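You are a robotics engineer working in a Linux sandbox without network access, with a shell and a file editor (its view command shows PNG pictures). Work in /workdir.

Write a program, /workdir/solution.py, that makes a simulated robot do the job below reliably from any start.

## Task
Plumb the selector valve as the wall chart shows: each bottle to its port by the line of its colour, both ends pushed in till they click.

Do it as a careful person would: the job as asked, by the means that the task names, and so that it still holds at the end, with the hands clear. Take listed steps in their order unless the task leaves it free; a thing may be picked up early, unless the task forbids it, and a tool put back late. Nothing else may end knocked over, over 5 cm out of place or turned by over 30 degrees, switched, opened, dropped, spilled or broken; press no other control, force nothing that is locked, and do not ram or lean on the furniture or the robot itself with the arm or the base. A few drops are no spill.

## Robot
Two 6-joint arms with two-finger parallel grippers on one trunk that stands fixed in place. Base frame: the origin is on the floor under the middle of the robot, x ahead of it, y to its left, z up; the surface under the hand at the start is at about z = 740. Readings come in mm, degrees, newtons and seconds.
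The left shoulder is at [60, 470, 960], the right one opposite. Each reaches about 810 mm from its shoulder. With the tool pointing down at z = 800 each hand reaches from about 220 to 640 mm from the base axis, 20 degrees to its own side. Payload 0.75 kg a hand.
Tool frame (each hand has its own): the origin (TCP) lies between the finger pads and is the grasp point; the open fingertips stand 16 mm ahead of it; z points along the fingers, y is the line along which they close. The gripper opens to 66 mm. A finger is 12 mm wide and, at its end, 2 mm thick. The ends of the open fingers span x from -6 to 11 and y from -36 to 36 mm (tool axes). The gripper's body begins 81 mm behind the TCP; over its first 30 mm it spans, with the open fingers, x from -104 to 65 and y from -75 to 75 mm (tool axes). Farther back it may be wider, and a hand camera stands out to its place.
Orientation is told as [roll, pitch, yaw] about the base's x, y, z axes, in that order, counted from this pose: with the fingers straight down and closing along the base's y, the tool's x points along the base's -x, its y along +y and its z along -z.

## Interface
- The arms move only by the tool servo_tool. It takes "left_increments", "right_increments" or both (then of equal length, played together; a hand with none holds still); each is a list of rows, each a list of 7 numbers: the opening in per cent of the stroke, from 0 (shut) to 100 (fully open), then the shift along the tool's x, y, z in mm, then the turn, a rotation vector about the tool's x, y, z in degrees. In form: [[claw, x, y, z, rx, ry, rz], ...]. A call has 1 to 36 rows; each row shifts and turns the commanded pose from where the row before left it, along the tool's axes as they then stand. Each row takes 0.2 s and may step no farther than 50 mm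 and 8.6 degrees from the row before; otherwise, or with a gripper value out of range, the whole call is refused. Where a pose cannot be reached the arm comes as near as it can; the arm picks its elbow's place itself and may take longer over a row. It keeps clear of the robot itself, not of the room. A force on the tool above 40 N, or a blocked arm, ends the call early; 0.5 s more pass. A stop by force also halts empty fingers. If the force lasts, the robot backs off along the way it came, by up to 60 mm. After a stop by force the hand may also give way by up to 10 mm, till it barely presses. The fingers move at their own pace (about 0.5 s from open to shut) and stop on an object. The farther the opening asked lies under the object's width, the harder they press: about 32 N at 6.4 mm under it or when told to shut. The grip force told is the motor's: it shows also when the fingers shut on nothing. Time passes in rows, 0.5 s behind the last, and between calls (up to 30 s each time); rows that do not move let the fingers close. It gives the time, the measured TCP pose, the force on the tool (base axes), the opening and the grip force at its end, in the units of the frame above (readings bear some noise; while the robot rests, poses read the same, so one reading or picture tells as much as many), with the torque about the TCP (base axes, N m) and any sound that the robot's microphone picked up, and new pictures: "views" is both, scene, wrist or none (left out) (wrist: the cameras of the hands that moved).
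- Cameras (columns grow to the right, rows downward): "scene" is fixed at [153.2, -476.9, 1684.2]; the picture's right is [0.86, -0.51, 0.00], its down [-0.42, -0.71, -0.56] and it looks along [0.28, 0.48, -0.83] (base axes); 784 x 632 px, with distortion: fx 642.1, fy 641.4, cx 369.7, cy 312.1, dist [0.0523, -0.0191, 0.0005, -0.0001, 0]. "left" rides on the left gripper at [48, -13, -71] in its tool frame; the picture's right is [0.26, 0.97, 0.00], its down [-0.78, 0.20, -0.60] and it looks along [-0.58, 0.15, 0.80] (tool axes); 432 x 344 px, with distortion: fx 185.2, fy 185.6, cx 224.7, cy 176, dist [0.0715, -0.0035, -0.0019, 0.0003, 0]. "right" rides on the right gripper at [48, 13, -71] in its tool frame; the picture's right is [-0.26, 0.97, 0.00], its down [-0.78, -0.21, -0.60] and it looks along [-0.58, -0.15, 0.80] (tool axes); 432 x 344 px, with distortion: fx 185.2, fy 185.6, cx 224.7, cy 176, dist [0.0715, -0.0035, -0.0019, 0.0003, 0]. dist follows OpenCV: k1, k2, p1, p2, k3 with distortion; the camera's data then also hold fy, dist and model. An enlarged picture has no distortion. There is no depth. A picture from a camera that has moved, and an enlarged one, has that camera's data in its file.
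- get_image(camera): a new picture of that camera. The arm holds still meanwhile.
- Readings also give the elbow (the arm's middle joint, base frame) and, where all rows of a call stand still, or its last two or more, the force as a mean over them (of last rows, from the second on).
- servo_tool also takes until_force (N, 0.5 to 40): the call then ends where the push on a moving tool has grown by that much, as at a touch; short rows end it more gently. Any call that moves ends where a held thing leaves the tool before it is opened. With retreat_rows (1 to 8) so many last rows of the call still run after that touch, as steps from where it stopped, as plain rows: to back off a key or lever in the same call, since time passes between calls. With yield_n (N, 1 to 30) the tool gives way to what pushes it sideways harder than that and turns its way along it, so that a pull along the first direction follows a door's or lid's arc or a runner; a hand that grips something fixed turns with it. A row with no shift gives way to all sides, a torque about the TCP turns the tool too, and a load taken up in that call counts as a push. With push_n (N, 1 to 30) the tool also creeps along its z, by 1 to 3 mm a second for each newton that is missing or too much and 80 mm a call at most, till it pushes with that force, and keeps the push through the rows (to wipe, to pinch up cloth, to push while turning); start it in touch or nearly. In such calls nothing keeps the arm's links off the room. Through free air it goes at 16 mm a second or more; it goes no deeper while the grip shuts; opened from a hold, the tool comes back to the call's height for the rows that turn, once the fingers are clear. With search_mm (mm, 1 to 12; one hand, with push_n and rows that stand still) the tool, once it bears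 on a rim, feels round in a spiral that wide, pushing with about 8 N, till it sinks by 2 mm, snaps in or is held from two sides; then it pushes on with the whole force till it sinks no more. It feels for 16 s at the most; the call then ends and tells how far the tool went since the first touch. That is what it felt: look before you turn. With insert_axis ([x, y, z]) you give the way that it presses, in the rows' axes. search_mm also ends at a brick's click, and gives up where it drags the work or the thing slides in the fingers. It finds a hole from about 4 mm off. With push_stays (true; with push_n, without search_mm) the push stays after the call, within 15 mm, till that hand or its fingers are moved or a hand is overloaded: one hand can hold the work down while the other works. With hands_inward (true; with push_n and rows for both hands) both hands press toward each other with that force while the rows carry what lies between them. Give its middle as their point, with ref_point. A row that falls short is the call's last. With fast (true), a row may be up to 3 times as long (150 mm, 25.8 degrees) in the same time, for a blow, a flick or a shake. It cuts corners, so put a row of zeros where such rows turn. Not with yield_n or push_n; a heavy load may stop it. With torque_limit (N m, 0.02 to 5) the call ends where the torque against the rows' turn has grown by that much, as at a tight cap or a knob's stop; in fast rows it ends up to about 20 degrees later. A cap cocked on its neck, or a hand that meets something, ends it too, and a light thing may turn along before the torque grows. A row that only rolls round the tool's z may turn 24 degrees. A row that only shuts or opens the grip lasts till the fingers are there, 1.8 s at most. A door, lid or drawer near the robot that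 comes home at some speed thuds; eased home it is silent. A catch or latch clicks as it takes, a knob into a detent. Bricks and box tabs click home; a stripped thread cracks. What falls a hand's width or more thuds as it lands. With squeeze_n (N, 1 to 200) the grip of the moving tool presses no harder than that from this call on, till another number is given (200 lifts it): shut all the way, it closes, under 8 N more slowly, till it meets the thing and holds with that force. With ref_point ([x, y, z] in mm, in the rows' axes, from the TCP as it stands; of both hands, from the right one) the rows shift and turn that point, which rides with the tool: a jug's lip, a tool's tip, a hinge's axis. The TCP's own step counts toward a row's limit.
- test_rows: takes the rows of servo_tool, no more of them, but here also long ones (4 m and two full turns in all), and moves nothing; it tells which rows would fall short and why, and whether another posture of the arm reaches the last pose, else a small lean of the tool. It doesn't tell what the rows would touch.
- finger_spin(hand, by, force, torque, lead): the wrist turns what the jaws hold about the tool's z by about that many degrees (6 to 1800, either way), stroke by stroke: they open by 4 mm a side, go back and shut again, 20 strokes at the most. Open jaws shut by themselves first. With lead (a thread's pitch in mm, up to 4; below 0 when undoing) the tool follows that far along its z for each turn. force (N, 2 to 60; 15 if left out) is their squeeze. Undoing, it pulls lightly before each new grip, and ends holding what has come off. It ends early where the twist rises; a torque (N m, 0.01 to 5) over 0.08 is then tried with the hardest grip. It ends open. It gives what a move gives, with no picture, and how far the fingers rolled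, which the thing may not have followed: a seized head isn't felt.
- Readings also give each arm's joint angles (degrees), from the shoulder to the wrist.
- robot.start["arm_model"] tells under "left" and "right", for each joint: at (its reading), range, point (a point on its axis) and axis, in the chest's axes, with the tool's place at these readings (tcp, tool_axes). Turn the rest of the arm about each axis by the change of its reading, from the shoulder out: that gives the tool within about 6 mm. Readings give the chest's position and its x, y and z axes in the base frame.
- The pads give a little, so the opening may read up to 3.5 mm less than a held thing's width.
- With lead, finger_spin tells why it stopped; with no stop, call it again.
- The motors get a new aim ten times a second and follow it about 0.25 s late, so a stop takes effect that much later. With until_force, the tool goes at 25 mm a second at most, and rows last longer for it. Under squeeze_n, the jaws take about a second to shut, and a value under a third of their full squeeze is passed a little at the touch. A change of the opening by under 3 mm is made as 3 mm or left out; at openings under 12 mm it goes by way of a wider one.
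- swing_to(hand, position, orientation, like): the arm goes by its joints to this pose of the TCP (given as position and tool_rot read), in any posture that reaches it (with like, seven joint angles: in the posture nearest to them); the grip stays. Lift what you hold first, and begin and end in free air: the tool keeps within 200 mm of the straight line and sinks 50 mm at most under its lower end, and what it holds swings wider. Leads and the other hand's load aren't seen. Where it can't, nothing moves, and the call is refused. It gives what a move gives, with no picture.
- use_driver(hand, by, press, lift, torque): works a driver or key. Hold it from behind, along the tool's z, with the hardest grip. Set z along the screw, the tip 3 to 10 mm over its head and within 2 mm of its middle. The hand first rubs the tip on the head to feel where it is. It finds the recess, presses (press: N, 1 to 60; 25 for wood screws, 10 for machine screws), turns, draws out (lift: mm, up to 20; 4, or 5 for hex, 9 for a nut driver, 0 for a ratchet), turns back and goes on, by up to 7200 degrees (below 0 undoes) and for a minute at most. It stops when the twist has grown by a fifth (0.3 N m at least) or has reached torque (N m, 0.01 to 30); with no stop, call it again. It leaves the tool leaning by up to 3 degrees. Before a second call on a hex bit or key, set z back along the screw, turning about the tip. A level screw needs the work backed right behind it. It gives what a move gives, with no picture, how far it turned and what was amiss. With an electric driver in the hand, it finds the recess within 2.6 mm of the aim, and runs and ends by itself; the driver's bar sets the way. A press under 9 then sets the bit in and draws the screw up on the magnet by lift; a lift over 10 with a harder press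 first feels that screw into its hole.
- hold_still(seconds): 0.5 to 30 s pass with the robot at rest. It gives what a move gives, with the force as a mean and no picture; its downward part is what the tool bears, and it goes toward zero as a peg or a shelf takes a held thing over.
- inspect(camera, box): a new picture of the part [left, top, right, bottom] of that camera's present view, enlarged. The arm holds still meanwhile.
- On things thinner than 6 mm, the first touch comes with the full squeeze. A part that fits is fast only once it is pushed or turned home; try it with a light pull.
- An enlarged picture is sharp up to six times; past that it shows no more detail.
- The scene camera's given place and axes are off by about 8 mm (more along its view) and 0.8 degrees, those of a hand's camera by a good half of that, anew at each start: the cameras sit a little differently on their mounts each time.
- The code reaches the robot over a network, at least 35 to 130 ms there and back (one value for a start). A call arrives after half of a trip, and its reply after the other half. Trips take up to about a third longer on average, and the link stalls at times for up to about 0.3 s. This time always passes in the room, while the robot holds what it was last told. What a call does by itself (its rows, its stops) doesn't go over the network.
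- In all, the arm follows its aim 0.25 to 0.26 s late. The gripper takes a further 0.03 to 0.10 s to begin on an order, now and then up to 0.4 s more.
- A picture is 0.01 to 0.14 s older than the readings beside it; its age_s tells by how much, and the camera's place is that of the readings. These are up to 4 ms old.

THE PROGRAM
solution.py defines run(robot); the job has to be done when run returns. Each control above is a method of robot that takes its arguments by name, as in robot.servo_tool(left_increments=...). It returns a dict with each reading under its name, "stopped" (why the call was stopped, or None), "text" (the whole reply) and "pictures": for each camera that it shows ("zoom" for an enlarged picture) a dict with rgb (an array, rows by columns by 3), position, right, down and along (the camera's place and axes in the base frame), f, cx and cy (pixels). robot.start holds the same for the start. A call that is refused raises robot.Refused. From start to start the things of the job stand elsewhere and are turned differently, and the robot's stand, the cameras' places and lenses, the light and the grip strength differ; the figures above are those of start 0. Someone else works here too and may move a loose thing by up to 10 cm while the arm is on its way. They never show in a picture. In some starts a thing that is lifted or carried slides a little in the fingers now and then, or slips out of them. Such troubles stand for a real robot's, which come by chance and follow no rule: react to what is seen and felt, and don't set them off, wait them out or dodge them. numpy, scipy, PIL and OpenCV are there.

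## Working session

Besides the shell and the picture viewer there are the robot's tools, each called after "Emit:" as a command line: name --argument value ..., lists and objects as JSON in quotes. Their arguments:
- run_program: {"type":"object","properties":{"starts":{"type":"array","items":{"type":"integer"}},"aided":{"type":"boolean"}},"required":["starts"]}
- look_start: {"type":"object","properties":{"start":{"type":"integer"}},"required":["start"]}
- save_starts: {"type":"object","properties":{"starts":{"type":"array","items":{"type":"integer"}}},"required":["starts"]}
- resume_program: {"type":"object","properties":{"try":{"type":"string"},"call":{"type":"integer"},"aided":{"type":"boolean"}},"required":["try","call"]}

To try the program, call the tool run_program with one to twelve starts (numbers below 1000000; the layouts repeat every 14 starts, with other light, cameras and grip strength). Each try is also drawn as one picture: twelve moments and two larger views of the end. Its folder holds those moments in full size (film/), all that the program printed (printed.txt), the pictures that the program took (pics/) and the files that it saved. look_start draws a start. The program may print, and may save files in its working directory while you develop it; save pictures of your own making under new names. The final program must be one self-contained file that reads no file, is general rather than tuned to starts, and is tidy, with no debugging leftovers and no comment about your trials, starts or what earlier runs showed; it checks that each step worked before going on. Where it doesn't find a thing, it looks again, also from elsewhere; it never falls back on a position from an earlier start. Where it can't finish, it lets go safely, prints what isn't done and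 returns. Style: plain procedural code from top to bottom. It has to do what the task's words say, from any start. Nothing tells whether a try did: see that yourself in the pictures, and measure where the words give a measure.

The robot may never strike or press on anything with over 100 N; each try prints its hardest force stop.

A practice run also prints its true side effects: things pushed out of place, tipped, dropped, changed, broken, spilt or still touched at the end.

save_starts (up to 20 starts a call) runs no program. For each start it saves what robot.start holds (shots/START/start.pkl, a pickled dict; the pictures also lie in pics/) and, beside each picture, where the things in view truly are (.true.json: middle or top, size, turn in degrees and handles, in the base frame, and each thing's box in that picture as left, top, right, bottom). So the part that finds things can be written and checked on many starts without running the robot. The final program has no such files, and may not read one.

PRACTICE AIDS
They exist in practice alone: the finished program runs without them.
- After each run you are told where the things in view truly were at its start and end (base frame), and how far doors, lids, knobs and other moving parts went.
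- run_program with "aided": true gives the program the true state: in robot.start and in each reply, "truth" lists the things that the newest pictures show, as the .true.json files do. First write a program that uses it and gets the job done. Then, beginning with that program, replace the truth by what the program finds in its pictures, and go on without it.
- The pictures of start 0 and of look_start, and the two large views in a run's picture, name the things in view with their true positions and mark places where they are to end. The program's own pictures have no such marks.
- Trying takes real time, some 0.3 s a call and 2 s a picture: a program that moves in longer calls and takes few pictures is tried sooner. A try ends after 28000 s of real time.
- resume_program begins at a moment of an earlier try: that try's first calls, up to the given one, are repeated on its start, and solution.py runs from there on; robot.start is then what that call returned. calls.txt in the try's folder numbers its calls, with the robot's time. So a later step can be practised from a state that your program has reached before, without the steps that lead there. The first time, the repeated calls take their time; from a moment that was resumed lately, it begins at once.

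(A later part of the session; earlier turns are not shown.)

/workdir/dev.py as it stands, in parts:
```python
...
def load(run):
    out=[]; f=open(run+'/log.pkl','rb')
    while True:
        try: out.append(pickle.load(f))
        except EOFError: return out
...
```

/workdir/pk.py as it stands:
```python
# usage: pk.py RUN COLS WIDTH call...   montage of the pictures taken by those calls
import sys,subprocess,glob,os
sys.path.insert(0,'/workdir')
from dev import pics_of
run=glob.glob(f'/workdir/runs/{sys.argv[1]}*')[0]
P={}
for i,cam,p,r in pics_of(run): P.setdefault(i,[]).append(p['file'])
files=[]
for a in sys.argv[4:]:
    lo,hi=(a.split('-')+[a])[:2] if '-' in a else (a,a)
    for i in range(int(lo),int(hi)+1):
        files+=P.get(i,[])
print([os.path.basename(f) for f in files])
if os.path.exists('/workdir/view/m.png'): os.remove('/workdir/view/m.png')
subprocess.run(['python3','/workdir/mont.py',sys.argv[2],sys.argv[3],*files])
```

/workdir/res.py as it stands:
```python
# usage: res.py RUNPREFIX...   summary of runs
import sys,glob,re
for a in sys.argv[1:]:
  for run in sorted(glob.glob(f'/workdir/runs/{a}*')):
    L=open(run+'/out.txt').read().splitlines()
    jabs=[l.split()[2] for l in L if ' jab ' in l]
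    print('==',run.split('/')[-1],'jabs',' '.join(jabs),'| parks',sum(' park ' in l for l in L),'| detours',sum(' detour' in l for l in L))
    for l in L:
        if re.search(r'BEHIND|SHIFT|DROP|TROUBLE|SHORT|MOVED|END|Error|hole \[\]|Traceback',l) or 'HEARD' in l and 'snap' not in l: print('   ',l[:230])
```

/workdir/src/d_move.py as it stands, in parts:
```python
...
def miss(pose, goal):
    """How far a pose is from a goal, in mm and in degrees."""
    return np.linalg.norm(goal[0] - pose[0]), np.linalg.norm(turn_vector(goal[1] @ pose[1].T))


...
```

Emit:
run_program --starts '[1001,1002,1003,1004,1005,1006,1007,1008,1009,1010,1011,1012]'

```text
start 1001: the program ran to its end; ended at 603 s after 463 calls; force stops 0; side effects: none; picture: runs/049_start1001/film.png
truly, at the start (base frame, mm): green line middle [233.0, 51.0, 743.0]; green connector middle [232.0, 291.0, 747.0], turned -4.0 degrees; green connector middle [235.0, -190.0, 747.0], turned -8.0 degrees; red line middle [281.0, 112.0, 743.0]; red connector middle [282.0, 353.0, 747.0], turned -13.0 degrees; red connector middle [281.0, -129.0, 747.0], turned -6.0 degrees; purple line middle [311.0, 75.0, 743.0]; purple connector middle [313.0, 315.0, 747.0], turned -8.0 degrees; purple connector middle [310.0, -166.0, 747.0], turned -5.0 degrees; yellow line middle [345.0, 71.0, 743.0]; yellow connector middle [349.0, 312.0, 747.0], turned -8.0 degrees; yellow connector middle [342.0, -169.0, 747.0], turned -7.0 degrees; blue line middle [388.0, 84.0, 743.0]; blue connector middle [392.0, 325.0, 747.0], turned -6.0 degrees; blue connector middle [384.0, -157.0, 747.0], turned -8.0 degrees; selector valve middle [586.0, -45.0, 797.0], turned -76.0 degrees
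truly, at the end (base frame, mm): green line middle [409.0, 55.0, 768.0]; green connector middle [445.0, 236.0, 779.0], turned 60.0 degrees; red line middle [402.0, 147.0, 772.0]; red connector middle [446.0, 336.0, 780.0], turned 89.0 degrees; red connector middle [513.0, -19.0, 780.0], turned -76.0 degrees; purple line middle [374.0, 15.0, 755.0]; purple connector middle [446.0, 136.0, 780.0], turned 62.0 degrees; yellow line middle [370.0, 139.0, 756.0]; yellow connector middle [445.0, 286.0, 780.0], turned 41.0 degrees; yellow connector middle [501.0, 22.0, 780.0], turned -76.0 degrees; blue line middle [415.0, 5.0, 757.0]; blue connector middle [446.0, 186.0, 780.0], turned -82.0 degrees; blue connector middle [544.0, -144.0, 780.0], turned 132.0 degrees; bottle station middle [510.0, 236.0, 826.0], turned -90.0 degrees; rotor plate middle [385.0, -515.0, 744.0], turned -90.0 degrees; selector valve middle [586.0, -45.0, 797.0], turned -76.0 degrees
all five lines are plugged in at both ends

start 1002: the program ran to its end; ended at 647 s after 495 calls; force stops 0; side effects: none; picture: runs/049_start1002/film.png
truly, at the start (base frame, mm): green line middle [236.0, 55.0, 743.0]; green connector middle [233.0, 296.0, 747.0], turned -4.0 degrees; green connector middle [238.0, -186.0, 747.0], turned -8.0 degrees; red line middle [265.0, 126.0, 743.0]; red connector middle [257.0, 366.0, 747.0], turned -10.0 degrees; red connector middle [274.0, -115.0, 747.0], turned -3.0 degrees; purple line middle [311.0, 42.0, 743.0]; purple connector middle [318.0, 282.0, 747.0], turned -9.0 degrees; purple connector middle [304.0, -199.0, 747.0], turned -6.0 degrees; yellow line middle [362.0, 112.0, 743.0]; yellow connector middle [358.0, 353.0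, 747.0], turned -6.0 degrees; yellow connector middle [365.0, -129.0, 747.0], turned -5.0 degrees; blue line middle [457.0, 139.0, 743.0]; blue connector middle [470.0, 380.0, 747.0], turned -9.0 degrees; blue connector middle [444.0, -101.0, 747.0], turned -10.0 degrees; selector valve middle [577.0, -76.0, 797.0], turned -86.0 degrees
truly, at the end (base frame, mm): green line middle [443.0, 50.0, 766.0]; green connector middle [556.0, 211.0, 780.0], turned -75.0 degrees; green connector middle [515.0, -123.0, 780.0], turned -124.0 degrees; red line middle [442.0, 138.0, 764.0]; red connector middle [546.0, 311.0, 780.0], turned -70.0 degrees; red connector middle [509.0, -37.0, 780.0], turned -74.0 degrees; purple line middle [423.0, 30.0, 757.0]; purple connector middle [567.0, 112.0, 780.0], turned -83.0 degrees; purple connector middle [511.0, -80.0, 780.0], turned 18.0 degrees; yellow line middle [419.0, 141.0, 756.0]; yellow connector middle [551.0, 261.0, 780.0], turned 8.0 degrees; yellow connector middle [506.0, 6.0, 780.0], turned -88.0 degrees; blue line middle [446.0, 9.0, 757.0]; blue connector middle [561.0, 162.0, 780.0], turned -37.0 degrees; blue connector middle [518.0, -166.0, 780.0], turned 125.0 degrees; rotor plate middle [385.0, -515.0, 744.0], turned -90.0 degrees
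all five lines are plugged in at both ends

start 1003: the program ran to its end; ended at 616 s after 471 calls; force stops 0; side effects: none; picture: runs/049_start1003/film.png
truly, at the start (base frame, mm): green line middle [221.0, -35.0, 743.0]; green connector middle [200.0, 205.0, 747.0], turned 1.0 degrees; green connector middle [242.0, -275.0, 747.0], turned -3.0 degrees; red line middle [276.0, -46.0, 743.0]; red connector middle [265.0, 194.0, 747.0], turned -10.0 degrees; red connector middle [287.0, -287.0, 747.0], turned -3.0 degrees; purple line middle [311.0, -31.0, 743.0]; purple connector middle [296.0, 209.0, 747.0], turned -4.0 degrees; purple connector middle [326.0, -272.0, 747.0], turned -1.0 degrees; yellow line middle [359.0, -10.0, 743.0]; yellow connector middle [359.0, 231.0, 747.0], turned -9.0 degrees; yellow connector middle [359.0, -251.0, 747.0], turned -8.0 degrees; blue line middle [422.0, -60.0, 743.0]; blue connector middle [452.0, 179.0, 747.0], turned -13.0 degrees; blue connector middle [392.0, -299.0, 747.0], turned -14.0 degrees; selector valve middle [533.0, -176.0, 797.0], turned -110.0 degrees
truly, at the end (base frame, mm): green line middle [383.0, -16.0, 762.0]; green connector middle [504.0, 133.0, 779.0], turned 5.0 degrees; green connector middle [459.0, -194.0, 779.0], turned 161.0 degrees; red line middle [393.0, 64.0, 762.0]; red connector middle [485.0, 230.0, 779.0], turned -15.0 degrees; red connector middle [488.0, -113.0, 780.0], turned -158.0 degrees; purple line middle [382.0, -36.0, 758.0]; purple connector middle [523.0, 34.0, 780.0], turned -76.0 degrees; purple connector middle [474.0, -154.0, 780.0], turned -119.0 degrees; yellow line middle [387.0, 57.0, 757.0]; yellow connector middle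 [495.0, 182.0, 780.0], turned 14.0 degrees; yellow connector middle [503.0, -73.0, 780.0], turned -115.0 degrees; blue line middle [381.0, -63.0, 757.0]; blue connector middle [514.0, 83.0, 780.0], turned 61.0 degrees; blue connector middle [444.0, -234.0, 780.0], turned 102.0 degrees; selector valve middle [534.0, -176.0, 797.0], turned -110.0 degrees
all five lines are plugged in at both ends

start 1004: the program ran to its end; ended at 642 s after 499 calls; force stops 0; side effects: none; picture: runs/049_start1004/film.png
truly, at the start (base frame, mm): green line middle [222.0, -102.0, 743.0]; green connector middle [220.0, 139.0, 747.0], turned -4.0 degrees; green connector middle [224.0, -342.0, 747.0], turned -8.0 degrees; red line middle [274.0, -87.0, 743.0]; red connector middle [285.0, 153.0, 747.0], turned -15.0 degrees; red connector middle [263.0, -328.0, 747.0], turned -8.0 degrees; purple line middle [329.0, -42.0, 743.0]; purple connector middle [329.0, 199.0, 747.0], turned -7.0 degrees; purple connector middle [330.0, -283.0, 747.0], turned -5.0 degrees; yellow line middle [359.0, -60.0, 743.0]; yellow connector middle [359.0, 181.0, 747.0], turned -9.0 degrees; yellow connector middle [359.0, -301.0, 747.0], turned -8.0 degrees; blue line middle [391.0, -107.0, 743.0]; blue connector middle [394.0, 134.0, 747.0], turned -6.0 degrees; blue connector middle [388.0, -347.0, 747.0], turned -8.0 degrees; bottle station middle [568.0, 85.0, 826.0], turned -68.0 degrees
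truly, at the end (base frame, mm): green line middle [389.0, -85.0, 762.0]; green connector middle [509.0, 61.0, 780.0], turned -64.0 degrees; green connector middle [476.0, -250.0, 780.0], turned 179.0 degrees; red line middle [390.0, -12.0, 761.0]; red connector middle [471.0, 154.0, 780.0], turned -15.0 degrees; red connector middle [509.0, -171.0, 780.0], turned -124.0 degrees; purple line middle [401.0, -107.0, 759.0]; purple connector middle [547.0, -31.0, 780.0], turned -68.0 degrees; purple connector middle [492.0, -211.0, 780.0], turned 168.0 degrees; yellow line middle [394.0, -25.0, 757.0]; yellow connector middle [490.0, 107.0, 780.0], turned 52.0 degrees; yellow connector middle [525.0, -131.0, 780.0], turned -130.0 degrees; blue line middle [392.0, -129.0, 756.0]; blue connector middle [528.0, 15.0, 779.0], turned -65.0 degrees; blue connector middle [460.0, -290.0, 780.0], turned -168.0 degrees; selector valve middle [552.0, -235.0, 797.0], turned -112.0 degrees
all five lines are plugged in at both ends

start 1005: the program ran to its end; ended at 585 s after 464 calls; force stops 0; side effects: none; picture: runs/049_start1005/film.png
truly, at the start (base frame, mm): green line middle [311.0, -94.0, 743.0]; green connector middle [295.0, 146.0, 747.0], turned 0.0 degrees; green connector middle [328.0, -334.0, 747.0], turned -4.0 degrees; red line middle [375.0, -71.0, 743.0]; red connector middle [372.0, 170.0, 747.0], turned -12.0 degrees; red connector middle [378.0, -312.0, 747.0], turned -5.0 degrees; purple line middle [419.0, -87.0, 743.0]; purple connector middle [415.0, 154.0, 747.0], turned -6.0 degrees; purple connector middle [423.0, -328.0, 747.0], turned -4.0 degrees; yellow line middle [454.0, -11.0, 743.0]; yellow connector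 middle [443.0, 230.0, 747.0], turned -4.0 degrees; yellow connector middle [466.0, -251.0, 747.0], turned -3.0 degrees; blue line middle [495.0, -104.0, 743.0]; blue connector middle [489.0, 137.0, 747.0], turned -4.0 degrees; blue connector middle [502.0, -345.0, 747.0], turned -5.0 degrees; selector valve middle [612.0, -220.0, 797.0], turned -87.0 degrees
truly, at the end (base frame, mm): green line middle [461.0, -106.0, 763.0]; green connector middle [562.0, 59.0, 779.0], turned -74.0 degrees; green connector middle [553.0, -268.0, 779.0], turned 135.0 degrees; red line middle [459.0, -14.0, 761.0]; red connector middle [549.0, 159.0, 780.0], turned -36.0 degrees; red connector middle [547.0, -182.0, 780.0], turned -84.0 degrees; purple line middle [443.0, -134.0, 756.0]; purple connector middle [574.0, -40.0, 779.0], turned -81.0 degrees; purple connector middle [549.0, -225.0, 779.0], turned -136.0 degrees; yellow line middle [459.0, -48.0, 756.0]; yellow connector middle [555.0, 109.0, 780.0], turned -77.0 degrees; yellow connector middle [544.0, -139.0, 780.0], turned -144.0 degrees; blue line middle [465.0, -148.0, 757.0]; blue connector middle [568.0, 10.0, 779.0], turned -79.0 degrees; blue connector middle [555.0, -310.0, 780.0], turned 97.0 degrees; selector valve middle [614.0, -221.0, 797.0], turned -86.0 degrees
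all five lines are plugged in at both ends

start 1006: the program ran to its end; ended at 609 s after 476 calls; force stops 0; side effects: none; picture: runs/049_start1006/film.png
truly, at the start (base frame, mm): green line middle [270.0, 68.0, 743.0]; green connector middle [249.0, 308.0, 747.0], turned 1.0 degrees; green connector middle [291.0, -171.0, 747.0], turned -3.0 degrees; red line middle [326.0, 54.0, 743.0]; red connector middle [313.0, 295.0, 747.0], turned -10.0 degrees; red connector middle [339.0, -186.0, 747.0], turned -2.0 degrees; purple line middle [367.0, 107.0, 743.0]; purple connector middle [354.0, 347.0, 747.0], turned -4.0 degrees; purple connector middle [379.0, -134.0, 747.0], turned -2.0 degrees; yellow line middle [407.0, 73.0, 743.0]; yellow connector middle [405.0, 314.0, 747.0], turned -6.0 degrees; yellow connector middle [409.0, -168.0, 747.0], turned -6.0 degrees; blue line middle [454.0, 138.0, 743.0]; blue connector middle [475.0, 377.0, 747.0], turned -11.0 degrees; blue connector middle [432.0, -102.0, 747.0], turned -12.0 degrees; selector valve middle [573.0, -75.0, 797.0], turned -90.0 degrees
truly, at the end (base frame, mm): green line middle [424.0, 51.0, 763.0]; green connector middle [524.0, 221.0, 779.0], turned 61.0 degrees; green connector middle [510.0, -119.0, 780.0], turned -129.0 degrees; red line middle [418.0, 138.0, 762.0]; red connector middle [503.0, 318.0, 780.0], turned -15.0 degrees; red connector middle [509.0, -33.0, 780.0], turned -94.0 degrees; purple line middle [411.0, 29.0, 756.0]; purple connector middle [545.0, 123.0, 779.0], turned -8.0 degrees; purple connector middle [510.0, -76.0, 780.0], turned 162.0 degrees; yellow line middle [401.0, 134.0, 756.0]; yellow connector middle [513.0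, 269.0, 780.0], turned -17.0 degrees; yellow connector middle [509.0, 10.0, 780.0], turned -90.0 degrees; blue line middle [430.0, 1.0, 756.0]; blue connector middle [535.0, 172.0, 779.0], turned 48.0 degrees; blue connector middle [511.0, -162.0, 780.0], turned -94.0 degrees; bottle station middle [587.0, 235.0, 826.0], turned -77.0 degrees
all five lines are plugged in at both ends

start 1007: the program ran to its end; ended at 603 s after 488 calls; force stops 0; side effects: none; picture: runs/049_start1007/film.png
truly, at the start (base frame, mm): green line middle [236.0, 53.0, 743.0]; green connector middle [223.0, 293.0, 747.0], turned -1.0 degrees; green connector middle [248.0, -188.0, 747.0], turned -5.0 degrees; red line middle [284.0, 49.0, 743.0]; red connector middle [285.0, 290.0, 747.0], turned -13.0 degrees; red connector middle [282.0, -192.0, 747.0], turned -6.0 degrees; purple line middle [326.0, 17.0, 743.0]; purple connector middle [329.0, 257.0, 747.0], turned -8.0 degrees; purple connector middle [324.0, -224.0, 747.0], turned -5.0 degrees; yellow line middle [359.0, 40.0, 743.0]; yellow connector middle [359.0, 281.0, 747.0], turned -9.0 degrees; yellow connector middle [359.0, -201.0, 747.0], turned -8.0 degrees; blue line middle [398.0, 42.0, 743.0]; blue connector middle [398.0, 283.0, 747.0], turned -5.0 degrees; blue connector middle [398.0, -199.0, 747.0], turned -7.0 degrees; bottle station middle [492.0, 179.0, 826.0], turned -93.0 degrees
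truly, at the end (base frame, mm): green line middle [359.0, 22.0, 763.0]; green connector middle [428.0, 182.0, 780.0], turned 31.0 degrees; green connector middle [478.0, -146.0, 779.0], turned -145.0 degrees; red line middle [376.0, 110.0, 769.0]; red connector middle [433.0, 282.0, 780.0], turned 90.0 degrees; red connector middle [496.0, -62.0, 779.0], turned -118.0 degrees; purple line middle [339.0, -14.0, 756.0]; purple connector middle [422.0, 83.0, 780.0], turned 6.0 degrees; purple connector middle [487.0, -104.0, 780.0], turned -113.0 degrees; yellow line middle [358.0, 99.0, 759.0]; yellow connector middle [429.0, 232.0, 780.0], turned -50.0 degrees; yellow connector middle [504.0, -20.0, 780.0], turned -103.0 degrees; blue line middle [352.0, -27.0, 756.0]; blue connector middle [470.0, -188.0, 780.0], turned -145.0 degrees; bottle station middle [492.0, 179.0, 826.0], turned -93.0 degrees; selector valve middle [550.0, -117.0, 797.0], turned -102.0 degrees
all five lines are plugged in at both ends

start 1008: the program ran to its end; ended at 620 s after 486 calls; force stops 0; side effects: none; picture: runs/049_start1008/film.png
truly, at the start (base frame, mm): green line middle [237.0, 9.0, 743.0]; green connector middle [227.0, 250.0, 747.0], turned -2.0 degrees; green connector middle [247.0, -232.0, 747.0], turned -6.0 degrees; red line middle [272.0, -30.0, 743.0]; red connector middle [261.0, 210.0, 747.0], turned -10.0 degrees; red connector middle [283.0, -271.0, 747.0], turned -3.0 degrees; purple line middle [327.0, -22.0, 743.0]; purple connector middle [325.0, 219.0, 747.0], turned -7.0 degrees; purple connector middle [328.0, -263.0, 747.0], turned -4.0 degrees; yellow line middle [358.0, -55.0, 743.0]; yellow connector middle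 [356.0, 186.0, 747.0], turned -7.0 degrees; yellow connector middle [359.0, -295.0, 747.0], turned -6.0 degrees; blue line middle [395.0, -23.0, 743.0]; blue connector middle [392.0, 218.0, 747.0], turned -5.0 degrees; blue connector middle [397.0, -263.0, 747.0], turned -6.0 degrees; bottle station middle [538.0, 138.0, 826.0], turned -62.0 degrees
truly, at the end (base frame, mm): green line middle [416.0, -74.0, 762.0]; green connector middle [482.0, 107.0, 780.0], turned 35.0 degrees; green connector middle [542.0, -212.0, 780.0], turned 65.0 degrees; red line middle [392.0, 8.0, 761.0]; red connector middle [434.0, 195.0, 780.0], turned -28.0 degrees; red connector middle [531.0, -127.0, 780.0], turned -94.0 degrees; purple line middle [418.0, -104.0, 757.0]; purple connector middle [529.0, 20.0, 779.0], turned -60.0 degrees; purple connector middle [537.0, -170.0, 780.0], turned -85.0 degrees; yellow line middle [384.0, -2.0, 756.0]; yellow connector middle [458.0, 151.0, 780.0], turned -16.0 degrees; yellow connector middle [524.0, -85.0, 780.0], turned -49.0 degrees; blue line middle [430.0, -117.0, 756.0]; blue connector middle [506.0, 63.0, 779.0], turned -55.0 degrees; blue connector middle [548.0, -255.0, 780.0], turned -112.0 degrees; bottle station middle [539.0, 138.0, 826.0], turned -62.0 degrees
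all five lines are plugged in at both ends

start 1009: the program ran to its end; ended at 603 s after 472 calls; force stops 0; side effects: none; picture: runs/049_start1009/film.png
truly, at the start (base frame, mm): green line middle [223.0, -7.0, 743.0]; green connector middle [222.0, 234.0, 747.0], turned -4.0 degrees; green connector middle [225.0, -248.0, 747.0], turned -8.0 degrees; red line middle [269.0, 35.0, 743.0]; red connector middle [273.0, 276.0, 747.0], turned -13.0 degrees; red connector middle [266.0, -205.0, 747.0], turned -6.0 degrees; purple line middle [305.0, 41.0, 743.0]; purple connector middle [306.0, 281.0, 747.0], turned -7.0 degrees; purple connector middle [305.0, -200.0, 747.0], turned -5.0 degrees; yellow line middle [354.0, -39.0, 743.0]; yellow connector middle [348.0, 201.0, 747.0], turned -5.0 degrees; yellow connector middle [361.0, -280.0, 747.0], turned -5.0 degrees; blue line middle [431.0, -12.0, 743.0]; blue connector middle [446.0, 229.0, 747.0], turned -9.0 degrees; blue connector middle [416.0, -252.0, 747.0], turned -11.0 degrees; bottle station middle [544.0, 148.0, 826.0], turned -81.0 degrees
truly, at the end (base frame, mm): green line middle [398.0, -38.0, 765.0]; green connector middle [481.0, 138.0, 780.0], turned -29.0 degrees; green connector middle [498.0, -195.0, 780.0], turned -48.0 degrees; red line middle [387.0, 52.0, 763.0]; red connector middle [465.0, 237.0, 780.0], turned -47.0 degrees; red connector middle [475.0, -112.0, 779.0], turned -153.0 degrees; purple line middle [375.0, -70.0, 756.0]; purple connector middle [495.0, 40.0, 779.0], turned -58.0 degrees; purple connector middle [486.0, -154.0, 780.0], turned 176.0 degrees; yellow line middle [362.0, 46.0, 755.0]; yellow connector middle [473.0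, 188.0, 780.0], turned 2.0 degrees; yellow connector middle [464.0, -71.0, 780.0], turned -178.0 degrees; blue line middle [408.0, -87.0, 756.0]; blue connector middle [488.0, 89.0, 779.0], turned -37.0 degrees; blue connector middle [509.0, -237.0, 780.0], turned -136.0 degrees; bottle station middle [544.0, 148.0, 826.0], turned -81.0 degrees
all five lines are plugged in at both ends

start 1010: the program ran to its end; ended at 632 s after 484 calls; force stops 0; side effects: none; picture: runs/049_start1010/film.png
truly, at the start (base frame, mm): green line middle [216.0, 63.0, 743.0]; green connector middle [230.0, 304.0, 747.0], turned -8.0 degrees; green connector middle [202.0, -177.0, 747.0], turned -11.0 degrees; red line middle [276.0, 81.0, 743.0]; red connector middle [267.0, 322.0, 747.0], turned -10.0 degrees; red connector middle [285.0, -159.0, 747.0], turned -3.0 degrees; purple line middle [384.0, 40.0, 743.0]; purple connector middle [325.0, 260.0, 747.0], turned -15.0 degrees; purple connector middle [438.0, -186.0, 747.0], turned -12.0 degrees; yellow line middle [412.0, 102.0, 743.0]; yellow connector middle [363.0, 338.0, 747.0], turned 0.0 degrees; yellow connector middle [461.0, -133.0, 747.0], turned 5.0 degrees; blue line middle [382.0, 53.0, 744.0]; blue connector middle [437.0, 270.0, 747.0], turned -170.0 degrees; blue connector middle [345.0, -165.0, 747.0], turned -20.0 degrees; bottle station middle [588.0, 217.0, 826.0], turned -91.0 degrees
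truly, at the end (base frame, mm): green line middle [430.0, 57.0, 763.0]; green connector middle [524.0, 218.0, 780.0], turned 14.0 degrees; green connector middle [520.0, -112.0, 780.0], turned 176.0 degrees; red line middle [435.0, 149.0, 763.0]; red connector middle [526.0, 318.0, 780.0], turned 85.0 degrees; red connector middle [516.0, -26.0, 780.0], turned -93.0 degrees; purple line middle [401.0, 28.0, 755.0]; purple connector middle [521.0, 118.0, 780.0], turned 0.0 degrees; purple connector middle [517.0, -69.0, 779.0], turned -172.0 degrees; yellow line middle [426.0, 118.0, 756.0]; yellow connector middle [525.0, 268.0, 780.0], turned -30.0 degrees; yellow connector middle [513.0, 16.0, 779.0], turned -89.0 degrees; blue line middle [431.0, 18.0, 758.0]; blue connector middle [523.0, 168.0, 780.0], turned -50.0 degrees; blue connector middle [521.0, -155.0, 780.0], turned 141.0 degrees; rotor plate middle [385.0, -515.0, 744.0], turned -90.0 degrees
all five lines are plugged in at both ends

start 1011: the program ran to its end; ended at 646 s after 486 calls; force stops 0; side effects: none; picture: runs/049_start1011/film.png
truly, at the start (base frame, mm): green line middle [213.0, 49.0, 743.0]; green connector middle [225.0, 289.0, 747.0], turned -7.0 degrees; green connector middle [200.0, -192.0, 747.0], turned -11.0 degrees; red line middle [257.0, 82.0, 743.0]; red connector middle [264.0, 323.0, 747.0], turned -14.0 degrees; red connector middle [249.0, -159.0, 747.0], turned -7.0 degrees; purple line middle [301.0, 107.0, 743.0]; purple connector middle [302.0, 347.0, 747.0], turned -7.0 degrees; purple connector middle [301.0, -134.0, 747.0], turned -5.0 degrees; yellow line middle [341.0, 75.0, 743.0]; yellow connector middle [340.0,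 316.0, 747.0], turned -7.0 degrees; yellow connector middle [343.0, -165.0, 747.0], turned -6.0 degrees; blue line middle [392.0, 111.0, 743.0]; blue connector middle [385.0, 352.0, 747.0], turned -4.0 degrees; blue connector middle [399.0, -130.0, 747.0], turned -5.0 degrees; selector valve middle [528.0, -65.0, 797.0], turned -101.0 degrees
truly, at the end (base frame, mm): green line middle [420.0, 95.0, 766.0]; green connector middle [547.0, 240.0, 780.0], turned 69.0 degrees; green connector middle [457.0, -96.0, 780.0], turned 125.0 degrees; red line middle [447.0, 184.0, 767.0]; red connector middle [575.0, 335.0, 780.0], turned 75.0 degrees; red connector middle [473.0, -11.0, 780.0], turned -106.0 degrees; purple line middle [381.0, 78.0, 756.0]; purple connector middle [517.0, 144.0, 779.0], turned -16.0 degrees; purple connector middle [466.0, -54.0, 780.0], turned 128.0 degrees; yellow line middle [420.0, 194.0, 756.0]; yellow connector middle [561.0, 288.0, 780.0], turned 67.0 degrees; yellow connector middle [481.0, 31.0, 780.0], turned -103.0 degrees; blue line middle [407.0, 48.0, 757.0]; blue connector middle [531.0, 192.0, 779.0], turned -21.0 degrees; blue connector middle [450.0, -138.0, 780.0], turned -118.0 degrees; rotor plate middle [385.0, -515.0, 744.0], turned -90.0 degrees
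all five lines are plugged in at both ends

start 1012: the program ran to its end; ended at 625 s after 487 calls; force stops 0; side effects: none; picture: runs/049_start1012/film.png
truly, at the start (base frame, mm): green line middle [208.0, -24.0, 743.0]; green connector middle [195.0, 217.0, 747.0], turned -1.0 degrees; green connector middle [221.0, -264.0, 747.0], turned -5.0 degrees; red line middle [266.0, -55.0, 743.0]; red connector middle [279.0, 186.0, 747.0], turned -12.0 degrees; red connector middle [252.0, -295.0, 747.0], turned -7.0 degrees; purple line middle [294.0, 11.0, 743.0]; purple connector middle [324.0, 250.0, 747.0], turned -15.0 degrees; purple connector middle [264.0, -228.0, 747.0], turned -10.0 degrees; yellow line middle [358.0, -20.0, 743.0]; yellow connector middle [362.0, 221.0, 747.0], turned -8.0 degrees; yellow connector middle [354.0, -261.0, 747.0], turned -7.0 degrees; blue line middle [439.0, -54.0, 743.0]; blue connector middle [460.0, 186.0, 747.0], turned -11.0 degrees; blue connector middle [418.0, -294.0, 747.0], turned -12.0 degrees; bottle station middle [580.0, 119.0, 826.0], turned -99.0 degrees
truly, at the end (base frame, mm): green line middle [406.0, -17.0, 762.0]; green connector middle [517.0, 129.0, 779.0], turned 23.0 degrees; green connector middle [480.0, -199.0, 780.0], turned -151.0 degrees; red line middle [428.0, 70.0, 765.0]; red connector middle [532.0, 228.0, 780.0], turned 29.0 degrees; red connector middle [496.0, -115.0, 779.0], turned 139.0 degrees; purple line middle [379.0, -39.0, 755.0]; purple connector middle [501.0, 31.0, 779.0], turned -76.0 degrees; purple connector middle [488.0, -157.0, 780.0], turned 170.0 degrees; yellow line middle [406.0, 70.0, 756.0]; yellow connector middle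 [525.0, 179.0, 780.0], turned 9.0 degrees; yellow connector middle [505.0, -73.0, 780.0], turned -140.0 degrees; blue line middle [397.0, -66.0, 756.0]; blue connector middle [509.0, 80.0, 780.0], turned 42.0 degrees; blue connector middle [472.0, -241.0, 780.0], turned -120.0 degrees; selector valve middle [552.0, -170.0, 797.0], turned -101.0 degrees
all five lines are plugged in at both ends
```

```bash
cd /workdir && python res.py 049 | grep -v "END \[\]" | cut -c1-200; grep -E "push|jab|hole|face right|insert" runs/049_start1007/out.txt | sed -n 14,36p | cut -c1-140
```

```text
== 049_start1001 jabs 11 9.5 6.5 8 9.5 11 8 11 6.5 8 | parks 1 | detours 0
== 049_start1002 jabs 9.5 8 8 8 9.5 8 8 8 6.5 9.5 | parks 1 | detours 0
== 049_start1003 jabs 11 11 9.5 14 12.5 11 9.5 11 11 11 | parks 1 | detours 0
== 049_start1004 jabs 12.5 11 12.5 12.5 12.5 9.5 12.5 14 14 11 | parks 2 | detours 0
== 049_start1005 jabs 12.5 9.5 9.5 11 12.5 8 8 8 12.5 9.5 | parks 0 | detours 0
    415    FACE MOVED [587.77  63.82 786.03]
== 049_start1006 jabs 11 11 8 12.5 11 12.5 9.5 12.5 11 9.5 | parks 0 | detours 0
== 049_start1007 jabs 9.5 16X 11 8 16 9.5 11 8 16 11 11 | parks 1 | detours 0
    117    FACE MOVED [ 505.6  -109.46  792.39]
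    138    FACE MOVED [ 508.44 -112.29  793.23]
== 049_start1008 jabs 18 8 12.5 6.5 16 9.5 11 8 14 8 | parks 1 | detours 0
== 049_start1009 jabs 14 8 9.5 11 11 6.5 8 8 9.5 8 | parks 2 | detours 0
== 049_start1010 jabs 9.5 14 11 9.5 11 9.5 9.5 14 9.5 9.5 | parks 2 | detours 0
== 049_start1011 jabs 8 12.5 8 12.5 8 11 8 11 8 11 | parks 2 | detours 0
== 049_start1012 jabs 11 11 11 11 9.5 11 6.5 11 8 11 | parks 2 | detours 0
103    push 0 [-1.17  0.4   5.48]
104    push 2 [-0.86  0.86  4.45]
105    push 3.5 [-1.09  0.71  3.25]
106    push 5 [-0.7   0.89  1.7 ]
107    push 6.5 [-0.86  0.65  1.32]
108    push 8 [-0.92  0.45  1.12]
109    push 9.5 [-1.    0.25  1.  ]
110    push 11 [-0.01  0.66 -1.7 ]
111    push 12.5 [ 0.01 -0.85 -2.48]
112    push 14 [ 2.13 -0.41 -8.06]
113    push 16 [  6.95   1.02 -22.08]
113    jab 16X [  6.95   1.02 -22.08]
117    face right [None, (8, array([  7.31,  -1.78, -12.33]), 6.3)]
122    hole [(0.93, array([-0.04, -4.08]))]
125    push 0 [ 0.34 -0.07  3.21]
126    push 2 [0.05 0.15 3.05]
127    push 3.5 [-0.34  0.26  2.81]
128    push 5 [-0.79  0.18  2.37]
129    push 6.5 [-0.77  0.12  2.26]
130    push 8 [-0.51  0.62 -0.66]
131    push 9.5 [-0.37  0.71 -2.21]
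132    push 11 [ 0.29  0.63 -7.02]
132    jab 11 [ 0.29  0.63 -7.02]
```

```bash
cd /workdir && cat > slide.py <<'E'
import sys; sys.path.insert(0,'/workdir')
from lib import *
import glob
for a in sys.argv[1:]:
  rows=[]
  for run in sorted(glob.glob(f'runs/{a}*')):
    cks=sorted(glob.glob(run+'/ck_*'),key=lambda f:int(f.split('_')[-1][:-4]))
    if len(cks)<2: continue
    A,B=(pickle.load(open(f,'rb'))[0]['faces'] for f in (cks[0],cks[-1]))
    k=int(run.split('start')[-1])
    rows.append(f'{k}(L{k%14}) '+' '.join('%.0f/%.0f'%miss(A[h],B[h]) for h in HANDS))
  print(a,' | '.join(rows))
E
python slide.py 039 042 048 049; grep -E "push|jab|hole|held right|face right|insert|lean" runs/049_start1007/out.txt | sed -n 22,32p | cut -c1-140; python pk.py 049_start1007 4 400 99 100 117 122
```

```text
039 100001(L13) 0/0 2/0 | 234567(L11) 2/0 1/0 | 345680(L6) 1/0 3/1 | 456791(L13) 1/0 8/3 | 567893(L11) 1/0 1/0 | 678905(L3) 0/0 4/1 | 789012(L0) 2/0 1/0 | 890126(L6) 3/1 1/0
042 2(L2) 0/0 2/0 | 26(L12) 1/0 7/2 | 29(L1) 2/0 1/0 | 456791(L13) 1/0 2/0
048 202(L6) 1/0 2/1 | 204(L8) 1/0 1/0 | 209(L13) 0/0 6/2 | 213(L3) 0/0 2/0 | 236(L12) 1/0 2/0 | 238(L0) 3/0 1/0 | 248(L10) 2/0 1/0 | 256(L4) 1/0 2/0 | 286(L6) 3/1 4/2 | 289(L9) 2/0 3/0 | 291(L11) 2/0 2/1 | 292(L12) 2/1 2/1
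049 1001(L7) 1/0 1/0 | 1002(L8) 1/0 1/0 | 1003(L9) 1/0 3/0 | 1004(L10) 2/0 2/0 | 1005(L11) 3/1 3/1 | 1006(L12) 1/0 2/0 | 1007(L13) 0/0 22/4 | 1008(L0) 2/0 1/0 | 1009(L1) 1/0 1/0 | 1010(L2) 1/0 2/0 | 1011(L3) 1/0 3/0 | 1012(L4) 1/0 2/0
100    hole [(0.9, array([-1.41, -3.98]))]
103    push 0 [-1.17  0.4   5.48]
104    push 2 [-0.86  0.86  4.45]
105    push 3.5 [-1.09  0.71  3.25]
106    push 5 [-0.7   0.89  1.7 ]
107    push 6.5 [-0.86  0.65  1.32]
108    push 8 [-0.92  0.45  1.12]
109    push 9.5 [-1.    0.25  1.  ]
110    push 11 [-0.01  0.66 -1.7 ]
111    push 12.5 [ 0.01 -0.85 -2.48]
112    push 14 [ 2.13 -0.41 -8.06]
['119_zoom.png', '120_zoom.png', '139_zoom.png', '145_zoom.png']
```

View /workdir/view/m.png

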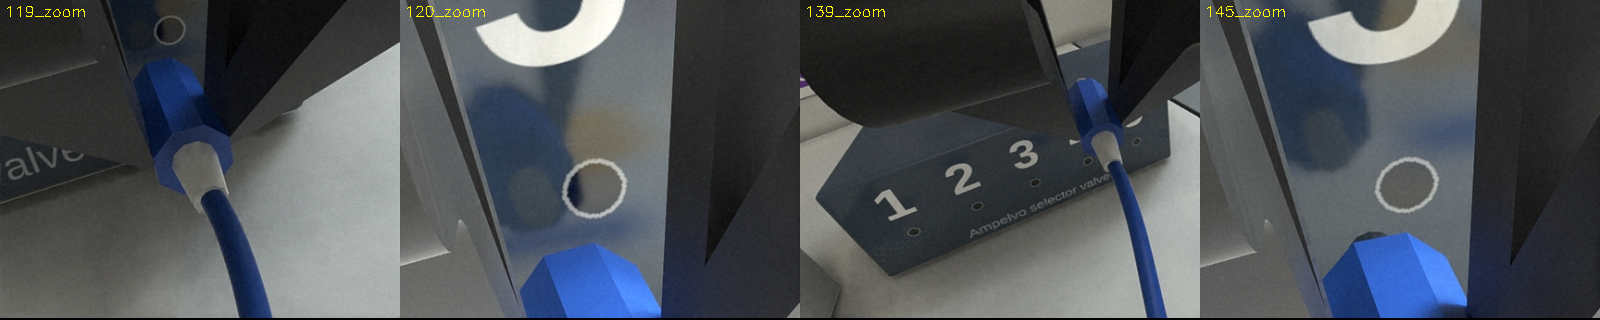

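```bash
cd /workdir && cat > tmp3.py <<'E'
import glob,re,numpy as np,collections
rows=[]
for f in sorted(glob.glob('runs/03[89]*/out.txt')+glob.glob('runs/04*/out.txt')):
    cur=[]
    for l in open(f):
        if 'hole' in l: cur=[]
        m=re.search(r'push ([\d.]+) \[(.*?)\]',l)
        if m: cur.append((float(m[1]),float(m[2].split()[2])))
        if ' jab ' in l:
            ok='X' not in l; z=np.array([c[1] for c in cur]); q=z[:-1]
            if len(q)>1: rows.append((ok,round(float(-np.diff(q).min()),1),float(q.min()),float(z[-1]),cur[-1][0],f.split('/')[1]))
ok=[r for r in rows if r[0]]
print(len(ok)); print('largest steps',[r[1:5] for r in sorted(ok,key=lambda r:-r[1])[:8]]); print('deepest',[r[1:5] for r in sorted(ok,key=lambda r:r[2])[:14]])
print('failed',[r[1:5] for r in rows if not r[0]])
E
python tmp3.py
```

```text
493
largest steps [(6.9, -9.27, -15.3, 16.0), (5.5, -10.24, -14.38, 14.0), (4.4, -9.08, -13.22, 11.0), (4.2, -3.05, -7.91, 12.5), (4.2, -7.58, -9.86, 11.0), (3.9, -3.83, -8.33, 14.0), (3.9, -8.43, -12.28, 16.0), (3.8, -7.65, -9.35, 8.0)]
deepest [(5.5, -10.24, -14.38, 14.0), (6.9, -9.27, -15.3, 16.0), (4.4, -9.08, -13.22, 11.0), (3.7, -8.9, -14.1, 16.0), (2.5, -8.63, -13.15, 14.0), (3.0, -8.57, -11.0, 8.0), (3.9, -8.43, -12.28, 16.0), (3.7, -8.42, -10.2, 9.5), (2.7, -8.34, -10.78, 9.5), (3.3, -8.06, -9.95, 8.0), (2.4, -8.04, -10.37, 16.0), (2.7, -7.88, -9.42, 11.0), (2.2, -7.87, -10.31, 12.5), (2.7, -7.82, -10.18, 12.5)]
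failed [(3.2, -9.98, -20.31, 18.0), (4.8, -11.0, -20.1, 18.0), (3.3, -6.05, -13.64, 14.0), (2.7, -8.68, -13.19, 14.0), (2.8, -9.49, -14.47, 16.0), (3.2, -8.97, -13.58, 6.5), (2.9, -10.72, -16.99, 11.0), (4.2, -2.41, -4.07, 3.5), (3.2, -10.6, -14.82, 18.0), (4.0, -2.78, -2.51, 3.5), (2.8, -6.47, -19.85, 21.0), (3.6, -8.49, -16.38, 14.0), (1.8, -5.7, -16.4, 16.0), (3.5, -8.92, -13.85, 16.0), (2.2, -1.79, -3.19, 5.0), (4.2, -7.49, -13.98, 14.0), (3.1, -9.03, -12.35, 14.0), (2.8, -1.8, -4.34, 12.5), (6.1, -11.27, -14.28, 18.0), (3.9, -7.63, -15.16, 16.0), (5.0, -2.1, -3.9, 3.5), (3.0, -9.08, -17.17, 14.0), (3.5, -2.42, -3.93, 3.5), (3.7, -9.83, -17.14, 12.5), (5.0, -10.42, -12.58, 14.0), (5.8, -10.67, -16.97, 14.0), (3.9, -9.77, -16.43, 11.0), (6.9, -11.38, -17.62, 12.5), (5.6, -8.06, -22.08, 16.0)]
```

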